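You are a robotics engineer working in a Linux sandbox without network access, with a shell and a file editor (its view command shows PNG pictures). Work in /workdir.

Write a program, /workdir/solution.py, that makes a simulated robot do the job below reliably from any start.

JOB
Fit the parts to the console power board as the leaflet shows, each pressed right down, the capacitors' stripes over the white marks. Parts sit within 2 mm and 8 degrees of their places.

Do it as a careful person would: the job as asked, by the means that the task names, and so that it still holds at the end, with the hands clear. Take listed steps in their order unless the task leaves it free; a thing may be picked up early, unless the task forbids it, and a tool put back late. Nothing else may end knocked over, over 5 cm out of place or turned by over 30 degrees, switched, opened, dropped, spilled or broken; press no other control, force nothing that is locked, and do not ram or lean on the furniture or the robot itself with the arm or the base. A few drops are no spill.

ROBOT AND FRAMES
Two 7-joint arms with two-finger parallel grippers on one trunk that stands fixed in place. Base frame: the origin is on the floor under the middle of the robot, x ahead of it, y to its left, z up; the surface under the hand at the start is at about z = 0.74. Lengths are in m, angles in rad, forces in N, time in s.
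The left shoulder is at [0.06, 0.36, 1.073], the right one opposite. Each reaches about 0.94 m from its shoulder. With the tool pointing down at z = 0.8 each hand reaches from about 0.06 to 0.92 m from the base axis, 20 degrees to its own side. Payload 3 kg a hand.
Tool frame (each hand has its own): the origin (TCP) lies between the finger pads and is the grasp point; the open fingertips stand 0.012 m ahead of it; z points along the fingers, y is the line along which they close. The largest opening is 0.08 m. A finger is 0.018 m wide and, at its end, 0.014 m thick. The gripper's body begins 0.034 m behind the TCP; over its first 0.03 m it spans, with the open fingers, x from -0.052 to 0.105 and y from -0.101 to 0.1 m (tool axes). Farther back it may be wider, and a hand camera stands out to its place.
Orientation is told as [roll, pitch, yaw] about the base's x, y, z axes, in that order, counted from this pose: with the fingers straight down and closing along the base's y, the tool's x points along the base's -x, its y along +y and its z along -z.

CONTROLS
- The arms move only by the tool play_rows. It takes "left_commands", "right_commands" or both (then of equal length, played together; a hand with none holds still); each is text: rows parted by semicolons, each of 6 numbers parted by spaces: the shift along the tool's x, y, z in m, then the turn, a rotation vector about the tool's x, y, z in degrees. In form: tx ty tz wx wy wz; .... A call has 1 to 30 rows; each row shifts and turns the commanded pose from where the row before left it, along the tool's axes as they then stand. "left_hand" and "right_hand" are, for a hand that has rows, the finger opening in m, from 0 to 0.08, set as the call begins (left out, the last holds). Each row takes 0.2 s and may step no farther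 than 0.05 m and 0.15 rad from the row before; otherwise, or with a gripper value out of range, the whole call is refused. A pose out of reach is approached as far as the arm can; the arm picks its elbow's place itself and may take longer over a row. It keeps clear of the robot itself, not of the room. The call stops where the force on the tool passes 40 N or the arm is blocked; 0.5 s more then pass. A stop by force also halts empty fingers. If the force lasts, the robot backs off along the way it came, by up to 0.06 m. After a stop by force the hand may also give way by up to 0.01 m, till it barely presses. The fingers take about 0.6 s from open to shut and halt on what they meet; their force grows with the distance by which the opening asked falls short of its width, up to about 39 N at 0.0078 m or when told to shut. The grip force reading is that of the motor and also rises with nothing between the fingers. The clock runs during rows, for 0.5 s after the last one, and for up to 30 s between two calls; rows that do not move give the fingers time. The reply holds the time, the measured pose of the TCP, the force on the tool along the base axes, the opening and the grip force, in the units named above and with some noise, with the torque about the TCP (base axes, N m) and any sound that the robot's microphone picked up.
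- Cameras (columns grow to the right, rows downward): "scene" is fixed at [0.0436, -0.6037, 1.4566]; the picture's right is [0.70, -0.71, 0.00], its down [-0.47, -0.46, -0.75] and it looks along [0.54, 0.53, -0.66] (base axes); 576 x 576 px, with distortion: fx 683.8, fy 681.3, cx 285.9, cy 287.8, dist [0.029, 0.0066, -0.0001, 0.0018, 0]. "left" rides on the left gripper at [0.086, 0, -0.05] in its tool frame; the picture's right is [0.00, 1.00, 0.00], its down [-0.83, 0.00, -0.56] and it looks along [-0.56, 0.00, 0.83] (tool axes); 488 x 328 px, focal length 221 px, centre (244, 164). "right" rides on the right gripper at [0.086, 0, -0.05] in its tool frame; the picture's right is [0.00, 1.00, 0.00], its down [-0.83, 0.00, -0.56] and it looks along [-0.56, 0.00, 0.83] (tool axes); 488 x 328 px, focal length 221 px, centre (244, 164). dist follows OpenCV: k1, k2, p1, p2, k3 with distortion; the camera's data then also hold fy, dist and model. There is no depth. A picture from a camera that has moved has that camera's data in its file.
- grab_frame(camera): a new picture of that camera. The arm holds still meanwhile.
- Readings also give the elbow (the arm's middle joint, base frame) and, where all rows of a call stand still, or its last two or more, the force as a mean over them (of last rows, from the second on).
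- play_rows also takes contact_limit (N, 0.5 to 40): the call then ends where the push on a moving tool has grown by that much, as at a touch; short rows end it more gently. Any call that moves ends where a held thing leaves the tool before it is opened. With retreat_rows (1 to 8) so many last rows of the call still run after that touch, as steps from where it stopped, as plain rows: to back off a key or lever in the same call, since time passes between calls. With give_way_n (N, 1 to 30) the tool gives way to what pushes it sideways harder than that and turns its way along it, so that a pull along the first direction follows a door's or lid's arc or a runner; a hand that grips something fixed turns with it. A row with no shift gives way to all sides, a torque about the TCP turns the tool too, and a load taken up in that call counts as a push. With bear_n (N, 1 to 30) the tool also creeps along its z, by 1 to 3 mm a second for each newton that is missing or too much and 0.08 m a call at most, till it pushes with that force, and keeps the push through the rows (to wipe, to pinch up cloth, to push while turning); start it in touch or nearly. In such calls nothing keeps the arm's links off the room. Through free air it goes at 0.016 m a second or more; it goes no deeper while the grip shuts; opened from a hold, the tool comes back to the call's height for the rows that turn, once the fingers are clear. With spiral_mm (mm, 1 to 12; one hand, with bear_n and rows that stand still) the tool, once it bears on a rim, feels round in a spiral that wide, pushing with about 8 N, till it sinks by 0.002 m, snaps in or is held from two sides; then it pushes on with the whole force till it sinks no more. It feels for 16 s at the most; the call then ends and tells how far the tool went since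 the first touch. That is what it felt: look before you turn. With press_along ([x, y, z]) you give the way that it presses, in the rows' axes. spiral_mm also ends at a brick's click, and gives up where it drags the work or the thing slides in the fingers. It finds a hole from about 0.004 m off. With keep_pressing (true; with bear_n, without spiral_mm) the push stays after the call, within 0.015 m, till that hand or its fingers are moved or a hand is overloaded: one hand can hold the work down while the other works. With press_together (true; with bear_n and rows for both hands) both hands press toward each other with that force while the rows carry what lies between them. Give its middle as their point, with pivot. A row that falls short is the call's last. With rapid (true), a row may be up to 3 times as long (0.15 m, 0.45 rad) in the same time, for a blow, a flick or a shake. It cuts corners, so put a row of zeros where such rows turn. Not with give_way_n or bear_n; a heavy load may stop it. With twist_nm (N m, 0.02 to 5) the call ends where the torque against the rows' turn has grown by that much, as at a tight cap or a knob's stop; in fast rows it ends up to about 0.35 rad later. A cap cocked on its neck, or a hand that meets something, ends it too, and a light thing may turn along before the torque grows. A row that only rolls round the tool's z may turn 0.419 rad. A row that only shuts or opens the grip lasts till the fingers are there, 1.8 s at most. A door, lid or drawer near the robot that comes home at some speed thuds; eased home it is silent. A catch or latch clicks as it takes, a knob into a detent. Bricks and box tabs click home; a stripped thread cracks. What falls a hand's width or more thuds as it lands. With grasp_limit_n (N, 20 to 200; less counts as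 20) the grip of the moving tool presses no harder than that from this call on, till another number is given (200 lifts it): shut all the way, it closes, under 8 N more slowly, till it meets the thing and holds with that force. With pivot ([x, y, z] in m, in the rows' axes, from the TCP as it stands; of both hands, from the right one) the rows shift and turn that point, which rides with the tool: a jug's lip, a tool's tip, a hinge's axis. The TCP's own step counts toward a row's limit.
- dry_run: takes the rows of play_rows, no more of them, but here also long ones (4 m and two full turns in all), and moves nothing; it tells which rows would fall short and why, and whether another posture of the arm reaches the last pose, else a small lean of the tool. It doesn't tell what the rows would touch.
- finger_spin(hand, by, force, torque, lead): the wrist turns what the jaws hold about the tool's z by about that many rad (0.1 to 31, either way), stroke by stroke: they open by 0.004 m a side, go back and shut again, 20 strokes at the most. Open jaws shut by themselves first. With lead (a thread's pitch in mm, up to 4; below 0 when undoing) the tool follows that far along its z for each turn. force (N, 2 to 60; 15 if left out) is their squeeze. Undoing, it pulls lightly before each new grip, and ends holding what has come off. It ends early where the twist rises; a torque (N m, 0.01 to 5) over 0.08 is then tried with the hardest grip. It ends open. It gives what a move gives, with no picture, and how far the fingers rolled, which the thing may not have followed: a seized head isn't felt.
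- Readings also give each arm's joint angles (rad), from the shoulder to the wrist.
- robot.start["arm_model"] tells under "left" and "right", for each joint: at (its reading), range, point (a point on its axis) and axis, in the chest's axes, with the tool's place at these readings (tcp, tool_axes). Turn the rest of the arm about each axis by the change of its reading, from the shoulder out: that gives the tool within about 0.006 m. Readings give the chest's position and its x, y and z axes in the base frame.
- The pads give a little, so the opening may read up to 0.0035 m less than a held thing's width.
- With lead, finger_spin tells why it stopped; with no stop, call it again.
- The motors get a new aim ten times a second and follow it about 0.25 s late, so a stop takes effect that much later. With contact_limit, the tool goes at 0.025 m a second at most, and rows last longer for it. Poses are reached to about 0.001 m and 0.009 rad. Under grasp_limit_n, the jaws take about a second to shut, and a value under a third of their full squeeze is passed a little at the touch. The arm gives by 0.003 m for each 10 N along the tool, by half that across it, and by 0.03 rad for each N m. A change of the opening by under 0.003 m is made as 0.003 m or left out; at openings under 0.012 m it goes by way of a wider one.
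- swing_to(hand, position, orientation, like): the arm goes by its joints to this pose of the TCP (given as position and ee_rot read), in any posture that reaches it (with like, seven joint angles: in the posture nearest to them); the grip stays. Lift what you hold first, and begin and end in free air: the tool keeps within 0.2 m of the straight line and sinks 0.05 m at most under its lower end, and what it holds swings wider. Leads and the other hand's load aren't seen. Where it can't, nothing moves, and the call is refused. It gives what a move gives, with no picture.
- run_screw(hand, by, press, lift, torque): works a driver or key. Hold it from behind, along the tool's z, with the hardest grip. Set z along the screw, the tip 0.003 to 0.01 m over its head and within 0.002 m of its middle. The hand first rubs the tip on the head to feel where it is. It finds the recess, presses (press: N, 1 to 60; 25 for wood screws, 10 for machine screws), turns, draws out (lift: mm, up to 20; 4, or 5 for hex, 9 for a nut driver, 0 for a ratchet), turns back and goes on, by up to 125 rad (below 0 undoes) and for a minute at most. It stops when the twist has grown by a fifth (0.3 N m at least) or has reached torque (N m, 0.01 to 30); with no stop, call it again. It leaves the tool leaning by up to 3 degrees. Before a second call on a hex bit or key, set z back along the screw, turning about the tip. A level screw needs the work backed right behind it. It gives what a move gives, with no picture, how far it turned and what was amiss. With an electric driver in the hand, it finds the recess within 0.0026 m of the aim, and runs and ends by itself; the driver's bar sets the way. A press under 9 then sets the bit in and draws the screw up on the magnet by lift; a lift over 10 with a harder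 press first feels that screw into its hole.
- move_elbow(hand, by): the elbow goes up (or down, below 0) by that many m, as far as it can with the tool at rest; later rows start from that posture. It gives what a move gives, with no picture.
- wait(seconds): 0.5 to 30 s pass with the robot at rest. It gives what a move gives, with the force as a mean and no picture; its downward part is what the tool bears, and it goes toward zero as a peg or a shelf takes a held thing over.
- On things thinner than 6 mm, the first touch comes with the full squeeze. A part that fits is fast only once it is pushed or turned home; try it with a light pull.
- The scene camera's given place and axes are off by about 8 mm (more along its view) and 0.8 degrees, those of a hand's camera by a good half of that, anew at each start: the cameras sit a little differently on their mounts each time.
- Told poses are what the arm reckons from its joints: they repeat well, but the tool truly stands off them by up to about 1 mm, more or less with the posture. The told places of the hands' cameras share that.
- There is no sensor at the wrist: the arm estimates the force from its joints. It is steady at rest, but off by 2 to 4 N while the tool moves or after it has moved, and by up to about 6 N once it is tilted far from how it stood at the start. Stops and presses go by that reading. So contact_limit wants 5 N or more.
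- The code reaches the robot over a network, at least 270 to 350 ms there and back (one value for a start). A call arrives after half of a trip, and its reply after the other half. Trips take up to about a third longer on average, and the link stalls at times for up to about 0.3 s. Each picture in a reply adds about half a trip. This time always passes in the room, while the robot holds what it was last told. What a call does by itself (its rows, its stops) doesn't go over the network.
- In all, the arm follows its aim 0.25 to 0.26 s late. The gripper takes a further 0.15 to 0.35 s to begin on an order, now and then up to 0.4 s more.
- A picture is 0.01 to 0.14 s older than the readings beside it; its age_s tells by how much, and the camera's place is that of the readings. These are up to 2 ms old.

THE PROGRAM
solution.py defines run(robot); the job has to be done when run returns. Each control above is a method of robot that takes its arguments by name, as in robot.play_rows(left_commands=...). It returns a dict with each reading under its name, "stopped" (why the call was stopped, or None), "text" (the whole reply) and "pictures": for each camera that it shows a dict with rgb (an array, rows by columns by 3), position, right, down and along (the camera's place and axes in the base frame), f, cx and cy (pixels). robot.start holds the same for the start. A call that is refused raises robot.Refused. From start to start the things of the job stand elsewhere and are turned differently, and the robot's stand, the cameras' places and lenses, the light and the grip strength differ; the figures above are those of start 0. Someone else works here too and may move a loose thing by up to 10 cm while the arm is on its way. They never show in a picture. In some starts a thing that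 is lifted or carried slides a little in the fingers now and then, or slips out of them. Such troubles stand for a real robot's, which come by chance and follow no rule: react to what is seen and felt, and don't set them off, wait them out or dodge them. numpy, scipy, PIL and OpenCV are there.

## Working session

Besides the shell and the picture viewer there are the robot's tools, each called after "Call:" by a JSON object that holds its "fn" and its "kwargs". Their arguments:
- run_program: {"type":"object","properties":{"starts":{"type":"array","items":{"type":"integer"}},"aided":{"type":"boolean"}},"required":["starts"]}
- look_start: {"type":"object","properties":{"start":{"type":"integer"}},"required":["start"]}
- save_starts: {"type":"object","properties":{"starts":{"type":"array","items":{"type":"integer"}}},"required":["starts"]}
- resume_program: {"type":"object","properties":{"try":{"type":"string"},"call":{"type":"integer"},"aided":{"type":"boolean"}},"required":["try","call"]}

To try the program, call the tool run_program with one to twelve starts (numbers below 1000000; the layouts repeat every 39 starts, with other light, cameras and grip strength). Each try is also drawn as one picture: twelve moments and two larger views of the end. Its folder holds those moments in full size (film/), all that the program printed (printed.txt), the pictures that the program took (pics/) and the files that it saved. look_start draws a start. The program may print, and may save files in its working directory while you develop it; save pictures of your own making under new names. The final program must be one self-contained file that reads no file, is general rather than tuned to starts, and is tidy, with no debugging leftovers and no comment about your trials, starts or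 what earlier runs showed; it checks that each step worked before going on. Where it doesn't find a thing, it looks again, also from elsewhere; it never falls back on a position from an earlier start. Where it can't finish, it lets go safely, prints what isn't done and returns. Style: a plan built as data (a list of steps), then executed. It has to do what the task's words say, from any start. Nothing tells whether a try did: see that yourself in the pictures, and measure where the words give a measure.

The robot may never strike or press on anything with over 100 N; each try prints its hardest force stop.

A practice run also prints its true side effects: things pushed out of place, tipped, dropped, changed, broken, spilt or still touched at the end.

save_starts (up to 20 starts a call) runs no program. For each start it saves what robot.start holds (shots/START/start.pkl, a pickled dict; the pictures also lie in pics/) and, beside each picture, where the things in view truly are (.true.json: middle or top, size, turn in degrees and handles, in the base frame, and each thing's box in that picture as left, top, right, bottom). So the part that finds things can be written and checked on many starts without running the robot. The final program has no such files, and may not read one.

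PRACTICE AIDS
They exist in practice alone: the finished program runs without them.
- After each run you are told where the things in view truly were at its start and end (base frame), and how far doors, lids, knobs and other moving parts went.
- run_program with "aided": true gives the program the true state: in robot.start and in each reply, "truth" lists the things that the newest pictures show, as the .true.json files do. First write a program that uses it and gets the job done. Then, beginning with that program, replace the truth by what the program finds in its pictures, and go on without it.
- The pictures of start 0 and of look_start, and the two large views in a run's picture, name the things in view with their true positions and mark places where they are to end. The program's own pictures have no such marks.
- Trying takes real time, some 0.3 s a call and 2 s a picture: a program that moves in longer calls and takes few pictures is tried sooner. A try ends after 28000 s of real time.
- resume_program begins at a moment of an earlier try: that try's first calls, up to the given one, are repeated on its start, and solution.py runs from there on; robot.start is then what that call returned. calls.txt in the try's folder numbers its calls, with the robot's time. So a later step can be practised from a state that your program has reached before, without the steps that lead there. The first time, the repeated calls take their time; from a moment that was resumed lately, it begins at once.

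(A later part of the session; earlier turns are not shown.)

View /workdir/v/a.png

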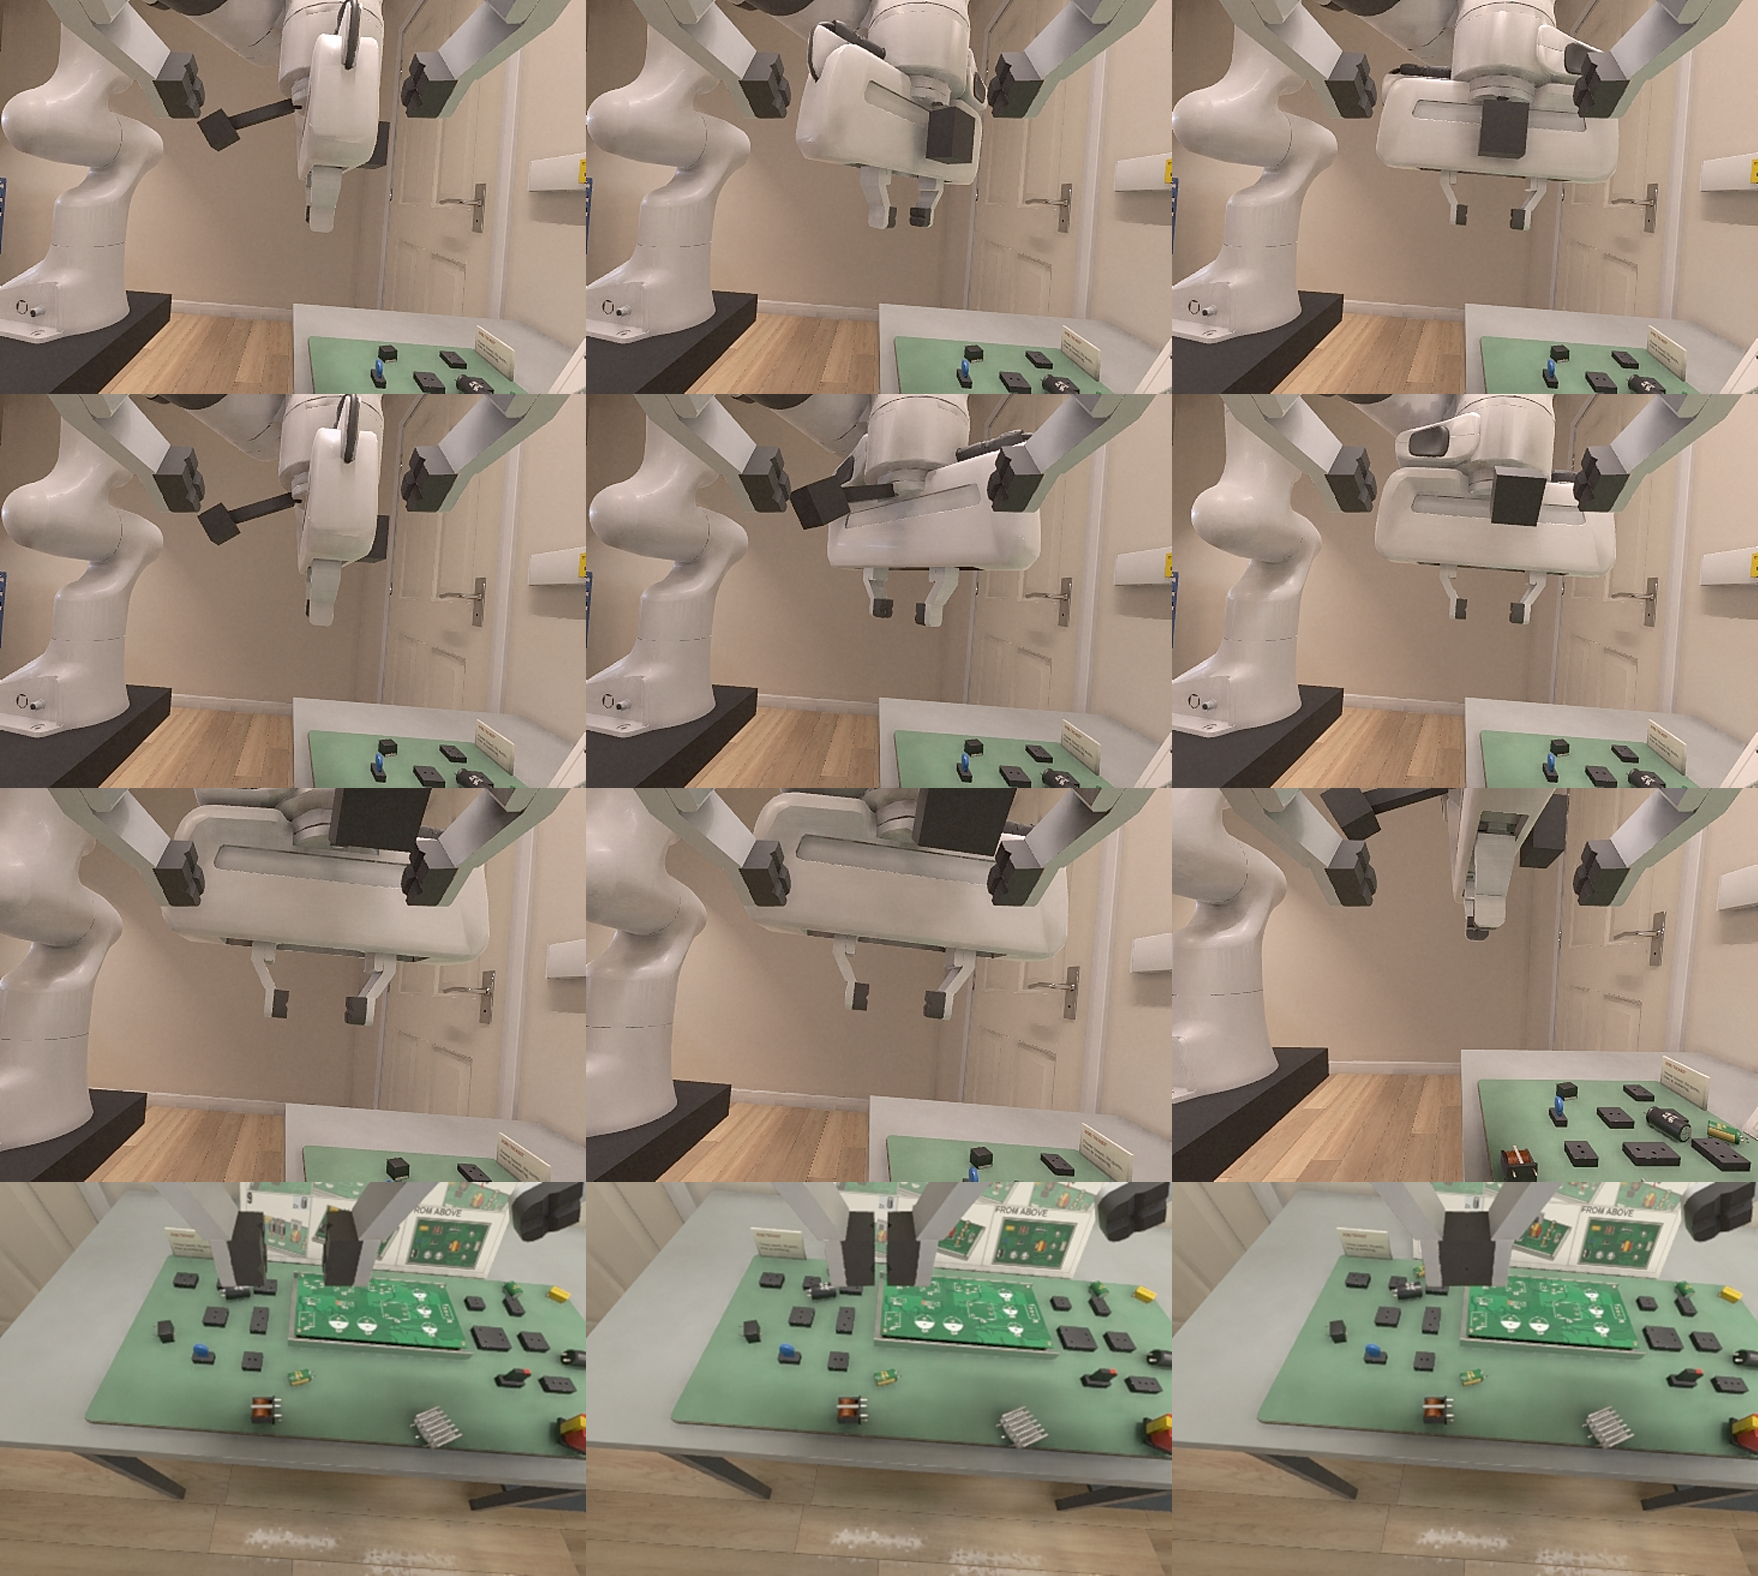

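```bash
cd /workdir
mkdir -p src; cat > src/00_head.py <<'E'
"""Fit the thirteen parts to the console power board in the order of the leaflet.

Poses are 4 x 4 matrices in the base frame, in metres; the shape tables are in millimetres.
A part's own frame has its origin in the middle of the underside of its body, z up (the pins
point along -z), and x and y along the board's x and y when it is fitted.
"""
import itertools
from dataclasses import dataclass, field

import cv2
import numpy as np
from scipy.optimize import least_squares
from scipy.spatial.transform import Rotation

MM = 1e-3
HANDS = ("left", "right")
OTHER = {"left": "right", "right": "left"}
SIDE = {"left": 1.0, "right": -1.0}
X, Y, Z = np.eye(3)

E
cat > src/10_geom.py <<'E'

# ---------------------------------------------------------------------------------- geometry

FINGERS_DOWN = np.diag([-1.0, 1.0, -1.0])


def pose(position=(0, 0, 0), rotation=None):
    T = np.eye(4)
    T[:3, 3] = position
    if rotation is not None:
        T[:3, :3] = rotation
    return T


def inverse(T):
    return pose(-T[:3, :3].T @ T[:3, 3], T[:3, :3].T)


def apply(T, points):
    return np.asarray(points) @ T[:3, :3].T + T[:3, 3]


def turn(axis, degrees):
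    """Rotation matrix about a unit axis."""
    return cv2.Rodrigues(np.asarray(axis, float) * np.radians(degrees))[0]


def from_vector(v):
    """Pose from a shift and a rotation vector."""
    return pose(v[:3], cv2.Rodrigues(np.array(v[3:], float))[0])


def to_vector(T):
    return np.r_[T[:3, 3], Rotation.from_matrix(T[:3, :3]).as_rotvec()]


def angle_between(A, B):
    """Angle in degrees between the orientations of two poses."""
    return np.degrees(np.arccos(np.clip((np.sum(A[:3, :3] * B[:3, :3]) - 1) / 2, -1, 1)))


def distance(A, B):
    return np.linalg.norm(A[:3, 3] - B[:3, 3])


def shifted(T, shift):
    """The pose moved along the base axes."""
    return pose(T[:3, 3] + shift, T[:3, :3])


def frame(z, x):
    """Rotation with this z axis and its x axis as near to x as can be."""
    z = np.asarray(z, float) / np.linalg.norm(z)
    x = np.asarray(x, float) - np.dot(x, z) * z
    x /= np.linalg.norm(x)
    return np.column_stack([x, np.cross(z, x), z])


def pointing(yaw=0.0, pitch=0.0):
    """Tool orientation: fingers down, pitched (camera up is positive), then yawed."""
    return turn(Z, yaw) @ turn(Y, pitch) @ FINGERS_DOWN


def between(A, B, share):
    """The pose at that share of the straight way from A to B."""
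    spin = Rotation.from_matrix(A[:3, :3].T @ B[:3, :3]).as_rotvec()
    return pose(A[:3, 3] + share * (B[:3, 3] - A[:3, 3]), A[:3, :3] @ cv2.Rodrigues(share * spin)[0])

E
cat > src/30_board.py <<'E'

# ------------------------------------------------------------------------ pictures and board


@dataclass
class View:
    """One picture of a hand's camera, with the pose and opening of that hand."""
    hand: str
    rgb: np.ndarray
    lens: np.ndarray            # f, cx, cy
    told: np.ndarray            # the camera's pose as the robot tells it
    camera: np.ndarray          # the same with the error of the mount taken out
    tool: np.ndarray
    opening: float
    cache: dict = field(default_factory=dict)

    def project(self, points, camera=None):
        """Pixels of base-frame points, and their depths."""
        local = apply(inverse(self.camera if camera is None else camera), points)
        depth = np.maximum(local[..., 2], 1e-3)
        return self.lens[0] * local[..., :2] / depth[..., None] + self.lens[1:], local[..., 2]

    def flat(self, image, plane, centre, half, step):
        """The image as it falls on the z = 0 plane of a pose: columns along x, rows along y."""
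        size = np.round(2 * np.asarray(half) / step).astype(int) + 1
        grid = np.array([[step, 0, centre[0] - half[0]], [0, step, centre[1] - half[1]], [0, 0, 1]])
        f, cx, cy = self.lens
        local = (inverse(self.camera) @ plane)[:3, [0, 1, 3]]
        warp = np.array([[f, 0, cx], [0, f, cy], [0, 0, 1]]) @ local @ grid
        return cv2.warpPerspective(image, warp, tuple(size), flags=cv2.INTER_LINEAR | cv2.WARP_INVERSE_MAP)


def print_of_board(centre, half, step, angle=0.0):
    """The board's white print and the rims of its holes, drawn round a point of it."""
    fine = 4
    size = np.round(2 * np.asarray(half) / step).astype(int) + 1
    image = np.zeros((size[1] * fine, size[0] * fine), np.uint8)
    spin = turn(Z, angle)[:2, :2]

    def pixels(points):
        cells = ((np.asarray(points) * MM - centre) @ spin.T + half) / step
        return np.round(((cells + 0.5) * fine - 0.5) * 16).astype(np.int32)

    arc = np.radians(np.arange(0, 361, 10))
    circle = np.column_stack([np.cos(arc), np.sin(arc)])
    line = max(1, round(0.7 * MM / step * fine))
    for kind, spot in PLACES.values():
        part = KINDS[kind]
        reach = np.array(part.size[:2]) / 2 + 1.2
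        if part.round:
            cv2.polylines(image, [pixels(spot + reach * circle)], True, 200, line, shift=4)
            cv2.fillPoly(image, [pixels(spot + reach * circle[18:])], 255, shift=4)
        else:
            box = reach * [[-1, -1], [1, -1], [1, 1], [-1, 1]]
            cv2.polylines(image, [pixels(spot + box)], True, 200, line, shift=4)
        for pin in part.pins:
            cv2.fillPoly(image, [pixels(np.add(spot, pin) + 2.2 * circle)], 190, shift=4)
            cv2.fillPoly(image, [pixels(np.add(spot, pin) + 1.25 * circle)], 0, shift=4)
    return cv2.resize(image, tuple(size), interpolation=cv2.INTER_AREA).astype(np.float32)


def whiteness(view):
    """Bright where the picture is neither green nor dark."""
    return view.rgb[..., 0].astype(np.float32)


def band_pass(image, fine, coarse):
    return cv2.GaussianBlur(image, (0, 0), fine) - cv2.GaussianBlur(image, (0, 0), coarse)


def search_board(view, height):
    """Best match of the board's print anywhere in a picture: its pose and the score."""
    step, half, span = 2 * MM, np.array([0.115, 0.115]), np.array([0.45, 0.45])
    axis = view.camera[:3, 2]
    centre = (view.camera[:3, 3] + axis * (height - view.camera[2, 3]) / axis[2])[:2]
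    flat = view.flat(cv2.GaussianBlur(whiteness(view), (0, 0), 0.7), pose((0, 0, height)), centre, span, step)
    flat = np.clip(band_pass(flat, 0.8, 4), -25, 25)
    best = (0.0, None)
    for angle in np.arange(0, 360, 3):
        model = band_pass(print_of_board(np.zeros(2), half, step, angle), 0.8, 4)
        scores = cv2.matchTemplate(flat, np.clip(model, -40, 40), cv2.TM_CCORR)
        _, score, _, spot = cv2.minMaxLoc(scores)
        if score > best[0]:
            best = (score, angle, spot, np.clip(model, -40, 40))
    _, angle, (column, row), model = best
    patch = flat[row:row + model.shape[0], column:column + model.shape[1]][np.abs(model) > 2]
    score = np.corrcoef(patch, model[np.abs(model) > 2])[0, 1]
    middle = centre - span + half + np.array([column, row]) * step
    return pose((*middle, height), turn(Z, angle)), score


def match_print(view, board, centre, half, reach, step=0.25 * MM):
    """Where a patch of the board's print shows: its offset in the board's plane, and the score."""
    half = np.round(np.asarray(half) / step) * step
    reach = round(reach / step) * step
    depth = view.project(apply(board, [*centre, 0]))[1]
    blur = max(0.75 * depth / view.lens[0] / step, 0.6)
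    coarse = 3 * MM / step
    margin = round(2 * coarse)
    model = band_pass(print_of_board(centre, half + margin * step, step), blur, coarse)
    seen = band_pass(view.flat(whiteness(view), board, centre, half + reach + margin * step, step), 0.6, coarse)
    inner = np.s_[margin:-margin, margin:-margin]
    scores = cv2.matchTemplate(seen[inner], model[inner], cv2.TM_CCOEFF_NORMED)
    _, score, _, (column, row) = cv2.minMaxLoc(scores)
    if not (0 < column < scores.shape[1] - 1 and 0 < row < scores.shape[0] - 1):
        return np.zeros(2), 0.0
    peak = []
    for index, (low, top, high) in ((column, scores[row, column - 1:column + 2]), (row, scores[row - 1:row + 2, column])):
        peak.append(index + 0.5 * (low - high) / min(low - 2 * top + high, -1e-9))
    return np.array(peak) * step - reach, score


def board_marks(view, board, coarse):
    """Points of the board and the pixels at which they show: whole footprints, or single holes."""
    points, pixels = [], []
    for kind, spot in PLACES.values():
        part = KINDS[kind]
        if coarse:
            patches = [(np.array(spot) * MM, (np.array(part.size[:2]) / 2 + 3) * MM, 9 * MM, 0.5 * MM, 0.5)]
        else:
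            patches = [(np.add(spot, pin) * MM, np.full(2, 2.75 * MM), 1.5 * MM, 0.25 * MM, 0.65) for pin in part.pins]
        for centre, half, reach, step, least in patches:
            offset, score = match_print(view, board, centre, half, reach, step)
            if score > least:
                points.append([*centre, 0])
                pixels.append(view.project(apply(board, [*(centre + offset), 0]))[0])
    return np.reshape(points, (-1, 3)), np.reshape(pixels, (-1, 2))


def sight_board(view, board):
    """The board's holes in one picture, from a rough pose: points and pixels, or None."""
    for coarse in (True, False, False):
        points, pixels = board_marks(view, board, coarse)
        if len(points) < (5 if coarse else 12):
            return None
        prior = np.array([0.02, 0.02, 0.01, 0.02, 0.02, 0.1])

        def errors(v):
            seen = view.project(apply(board @ from_vector(v), points))[0]
            return np.r_[(seen - pixels).ravel(), 0.3 * v / prior]

        fit = least_squares(errors, np.zeros(6), loss="soft_l1", f_scale=0.4, x_scale=prior)
        board = board @ from_vector(fit.x)
    good = np.hypot(*fit.fun[:-6].reshape(-1, 2).T) < 0.8
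    return (points[good], pixels[good], board) if good.sum() >= 12 else None


def calibrate(sightings, board):
    """The board's pose and the error of each camera's mount, from views of the board.

    Each view may stand off its told pose by a little, as the arms do."""
    mount_spread = np.array([5 * MM] * 3 + [0.01] * 3)
    arm_spread = np.array([0.4 * MM] * 3 + [0.001] * 3)
    board_spread = np.array([0.05, 0.05, 0.02, 0.002, 0.002, 0.2])
    spread = np.vstack([board_spread, mount_spread, mount_spread] + [arm_spread] * len(sightings))

    def errors(values):
        steps = values.reshape(-1, 6) * spread
        found = board @ from_vector(steps[0])
        out = [values]
        for (view, points, pixels), own in zip(sightings, steps[3:]):
            camera = view.told @ from_vector(steps[1 + HANDS.index(view.hand)] + own)
            out.append((view.project(apply(found, points), camera)[0] - pixels).ravel() / 0.25)
        return np.concatenate(out)

    steps = least_squares(errors, np.zeros(spread.size), method="lm").x.reshape(-1, 6) * spread
    return board @ from_vector(steps[0]), {hand: from_vector(steps[1 + i]) for i, hand in enumerate(HANDS)}

E
cat > src/20_models.py <<'E'

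@dataclass
class Kind:
    size: tuple
    pins: tuple
    round: bool = False

KINDS = {
 'output connector': Kind((14,26,14),((0,-8),(0,0),(0,8))),
 'mains connector': Kind((18,24,16),((5,-7),(5,7),(-5,0))),
 'film capacitor': Kind((26,11,19),((-11.25,0),(11.25,0))),
 'disc varistor': Kind((18,6,20),((-5,0),(5,0))),
 'bridge rectifier': Kind((22,6,19),((-7.5,0),(-2.5,0),(2.5,0),(7.5,0))),
 'copper choke': Kind((26,20,25),((-9,-6.5),(-9,6.5),(9,-6.5),(9,6.5))),
 'transformer': Kind((34,30,28),((-13,-11),(-13,11),(13,-5),(13,5))),
 'small capacitor': Kind((16,16,25),((0,-3.75),(0,3.75)),True),
 'transistor heat sink': Kind((36,14,32),((-12.5,0),(12.5,0),(0,-4.5))),
 'large capacitor': Kind((22,22,36),((0,-5),(0,5)),True),
}
PLACES = {
 'J2':('output connector',(99,2)),'J1':('mains connector',(-96,-34)),'C1':('film capacitor',(-88,40)),'RV1':('disc varistor',(-90,4)),
 'D1':('bridge rectifier',(-44,2)),'L1':('copper choke',(-44,38)),'T1':('transformer',(26,-4)),'C4':('small capacitor',(68,36)),'C5':('small capacitor',(68,2)),
 'C6':('small capacitor',(68,-32)),'Q1':('transistor heat sink',(12,42)),'C2':('large capacitor',(-54,-34)),'C3':('large capacitor',(-16,-34))}
E
cat > build.sh <<'E'
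#!/bin/sh
cd /workdir; cat src/*.py > core.py
E
chmod +x build.sh; ./build.sh
cat > off.py <<'E'
import pickle, time, sys
from core import *
import core
np.set_printoptions(precision=2,suppress=True,linewidth=170)
def mkview(c,r):
    p=r['pictures'][c]; rd=r['read']
    R=np.column_stack([p['right'],p['down'],p['along']]); u,_,vt=np.linalg.svd(R)
    told=pose(p['position'],u@vt)
    tool=pose(rd[c+'_position'],Rotation.from_euler('xyz',rd[c+'_ee_rot']).as_matrix()@FINGERS_DOWN)
    return View(c,p['rgb'],np.array([p['f'],p['cx'],p['cy']]),told,told.copy(),tool,rd[c+'_opening'])
def load(run):
    L=pickle.load(open(f'/workdir/runs/{run}/log.pkl','rb'))
    return [(t,mkview(c,r),r) for t,c,r in L if c!='scene']
def calib(L,verbose=False):
    V=[v for t,v,r in L if t=='board']
    t0=time.time(); board,sc=search_board(V[0],0.765)
    if verbose: print('search',board[:3,3]*1e3,np.degrees(np.arctan2(board[1,0],board[0,0])),sc,time.time()-t0)
    S=[]
    for v in V:
        s=sight_board(v,board)
        if s: S.append((v,s[0],s[1]))
        if verbose: print(v.hand,s and (len(s[0]),s[2][:3,3]*1e3,np.std(v.project(apply(s[2],s[0]))[0]-s[1]).round(2)))
    if verbose: print(time.time()-t0)
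    board,m=calibrate(S,board)
    for t,v,r in L: v.camera=v.told@m[v.hand]
    if verbose: print('board',board[:3,3]*1e3,np.degrees(to_vector(board)[3:]),{h:to_vector(x)*[1e3,1e3,1e3,57.3,57.3,57.3] for h,x in m.items()},time.time()-t0)
    return board,m,S
E
cat > t1.py <<'E'
from off import *
import collections
D=collections.defaultdict(list)
for run in ('005_start1','005_start16','007_start10'):
    L=load(run); board,m,S=calib(L,run=='005_start1' or 1)
    for v,pts,pix in S:
        s=sight_board(v,board)
        rms=np.sqrt(np.mean((v.project(apply(board,pts))[0]-pix)**2))
        for k,(kind,spot) in PLACES.items():
            for pin in KINDS[kind].pins:
                o,sc=match_print(v,s[2],np.add(spot,pin)*MM,np.full(2,2.75*MM),1.5*MM)
                if sc>.65: D[k,pin].append(o*1e3)
print({k:np.median(v,0) for k,v in D.items()})
E
python3 t1.py | grep -v '^left\|^right'
```

```text
search [568.45   7.06 765.  ] -90.00000000000001 0.7302679973876911 0.28261470794677734
2.9289021492004395
board [565.45  10.25 766.24] [ -0.03  -0.03 -89.94] {'left': array([ 2.92, -3.07, -1.67, -0.31,  0.17, -0.  ]), 'right': array([ 1.59, -1.91,  0.79, -0.35, -0.58, -0.51])} 3.2891719341278076
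search [509.06   9.32 765.  ] -90.00000000000001 0.5229460349883244 0.27564477920532227
2.0812933444976807
board [514.22   9.6  764.59] [ -0.01   0.05 -90.23] {'left': array([ 0.2 ,  4.71, -7.15,  0.22,  0.08, -0.09]), 'right': array([-2.08, -7.57,  2.66,  0.  , -0.07,  0.29])} 2.230879068374634
search [663.47   4.8  765.  ] -90.00000000000001 0.7097106834821894 0.2741529941558838
1.260631799697876
board [664.64  10.25 766.83] [ -0.05  -0.01 -90.07] {'left': array([0., 0., 0., 0., 0., 0.]), 'right': array([ 4.37,  1.36, -5.01, -0.05,  0.1 ,  0.13])} 1.3147962093353271
{('J2', (0, -8)): array([0.  , 0.16], dtype=float32), ('J2', (0, 0)): array([-0.  ,  0.02], dtype=float32), ('J2', (0, 8)): array([ 0.  , -0.08], dtype=float32), ('J1', (5, -7)): array([0.01, 0.  ], dtype=float32), ('J1', (5, 7)): array([ 0.01, -0.  ], dtype=float32), ('J1', (-5, 0)): array([-0.01,  0.  ], dtype=float32), ('C1', (-11.25, 0)): array([0.07, 0.02], dtype=float32), ('C1', (11.25, 0)): array([-0.05,  0.  ], dtype=float32), ('D1', (-2.5, 0)): array([0.  , 0.02], dtype=float32), ('D1', (2.5, 0)): array([0.02, 0.02], dtype=float32), ('D1', (7.5, 0)): array([0.01, 0.  ], dtype=float32), ('L1', (-9, -6.5)): array([-0.03,  0.01], dtype=float32), ('L1', (-9, 6.5)): array([-0.02,  0.  ], dtype=float32), ('L1', (9, -6.5)): array([0.02, 0.01], dtype=float32), ('L1', (9, 6.5)): array([ 0.03, -0.03], dtype=float32), ('T1', (-13, -11)): array([-0.  ,  0.01], dtype=float32), ('T1', (-13, 11)): array([0.01, 0.01], dtype=float32), ('T1', (13, -5)): array([0.01, 0.  ], dtype=float32), ('T1', (13, 5)): array([0.01, 0.02], dtype=float32), ('C4', (0, -3.75)): array([-0.01, -0.04], dtype=float32), ('C4', (0, 3.75)): array([0.01, 0.01], dtype=float32), ('C5', (0, -3.75)): array([-0.01, -0.03], dtype=float32), ('C5',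 (0, 3.75)): array([ 0.  , -0.04], dtype=float32), ('C6', (0, -3.75)): array([-0.05,  0.02], dtype=float32), ('C6', (0, 3.75)): array([-0.02, -0.03], dtype=float32), ('Q1', (-12.5, 0)): array([0.01, 0.  ], dtype=float32), ('Q1', (12.5, 0)): array([ 0.03, -0.  ], dtype=float32), ('Q1', (0, -4.5)): array([-0.  ,  0.06], dtype=float32), ('C2', (0, -5)): array([ 0.02, -0.  ], dtype=float32), ('C2', (0, 5)): array([-0.  , -0.05], dtype=float32), ('C3', (0, -5)): array([-0.01, -0.  ], dtype=float32), ('C3', (0, 5)): array([-0.  , -0.08], dtype=float32), ('RV1', (-5, 0)): array([-0.06,  0.  ], dtype=float32), ('RV1', (5, 0)): array([0.02, 0.01], dtype=float32), ('D1', (-7.5, 0)): array([-0.04,  0.01], dtype=float32)}
```

```bash
cd /workdir; cat > t2.py <<'E'
from off import *
L=load('005_start1'); board,m,S=calib(L)
L2=load('005_start16'); board2,m,S=calib(L2)
step=0.45e-3; half=(0.37,0.19); c=(0,-0.03)
st=[]
for LL,b in ((L,board),(L2,board2)):
  for t,v,r in LL:
    pl=b@pose((0,0,-0.009))
    im=v.flat(v.rgb,pl,c,half,step).astype(np.float32)
    mask=np.ones(v.rgb.shape[:2],np.uint8)*255; mask[225:,:200]=0; mask[225:,290:]=0
    ok=v.flat(mask,pl,c,half,step)>250
    cam=apply(inverse(pl),v.camera[:3,3])
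    xs=np.arange(im.shape[1])*step+c[0]-half[0]; ys=np.arange(im.shape[0])*step+c[1]-half[1]
    d=np.hypot(xs[None]-cam[0],ys[:,None]-cam[1])/cam[2]
    w=ok*np.exp(-(d/0.35)**2)
    if not st: st=[np.zeros_like(im),np.zeros(im.shape[:2])]
    st[0]+=im*w[...,None].astype(np.float32); st[1]+=w
im=(st[0]/(st[1][...,None]+1e-30))[::-1,:,::-1].astype(np.uint8).copy()
for x in range(-360,361,20):
    px=int(round((x*1e-3+half[0]-c[0])/step)); cv2.line(im,(px,0),(px,im.shape[0]),(255,255,255) if x%100==0 else (160,160,160),1); cv2.putText(im,str(x),(px+1,12),0,0.35,(0,255,255))
for y in range(-220,161,20):
    py=im.shape[0]-1-int(round((y*1e-3+half[1]-c[1])/step)); cv2.line(im,(0,py),(im.shape[1],py),(255,255,255) if y%100==0 else (160,160,160),1); cv2.putText(im,str(y),(1,py-1),0,0.35,(0,255,255))
cv2.imwrite('v/a.png',im); print(im.shape)
g=(st[0]/(st[1][...,None]+1e-30))
dark=((g[...,1]<95)&(g[...,1]<g[...,0]*1.08)&(st[1]>1e-3)).astype(np.uint8)
dark=cv2.morphologyEx(dark,cv2.MORPH_OPEN,np.ones((15,15)))
n,lab,s,ce=cv2.connectedComponentsWithStats(dark)
for i in range(1,n):
    x0,y0,w,h,a=s[i]
    if 800<a<12000: print(np.array([(x0+w/2-.5)*step+c[0]-half[0],(y0+h/2-.5)*step+c[1]-half[1],w*step,h*step])*1e3)
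E
python3 t2.py
```

```text
(845, 1645, 3)
[ -63.33 -210.77   56.7    18.9 ]
[  24.2  -209.88   75.15   20.7 ]
[ 226.7  -214.38   23.85   11.7 ]
[ 256.62 -217.3    35.1     5.85]
[ 201.95 -179.5    55.35   42.75]
[ -40.6  -123.93   19.35   13.5 ]
[-160.07  -99.85   23.4    23.85]
[220.18 -98.73  34.2   21.6 ]
[161.   -96.93  31.05  18.9 ]
[-140.95  -63.63   33.75   27.9 ]
[-160.07  -30.1    21.6    44.55]
[160.1  -30.33  42.75  38.7 ]
[-219.25  -31.     30.15   30.15]
[219.95 -28.75  30.15  31.05]
[219.95  40.1   18.45  32.85]
[-279.1    39.65   33.75   25.65]
[-160.53   40.1    34.2    27.45]
[-219.93   39.87   23.4    23.4 ]
[159.43  40.77  23.4   23.4 ]
[-206.2   153.5    24.75   13.05]
```

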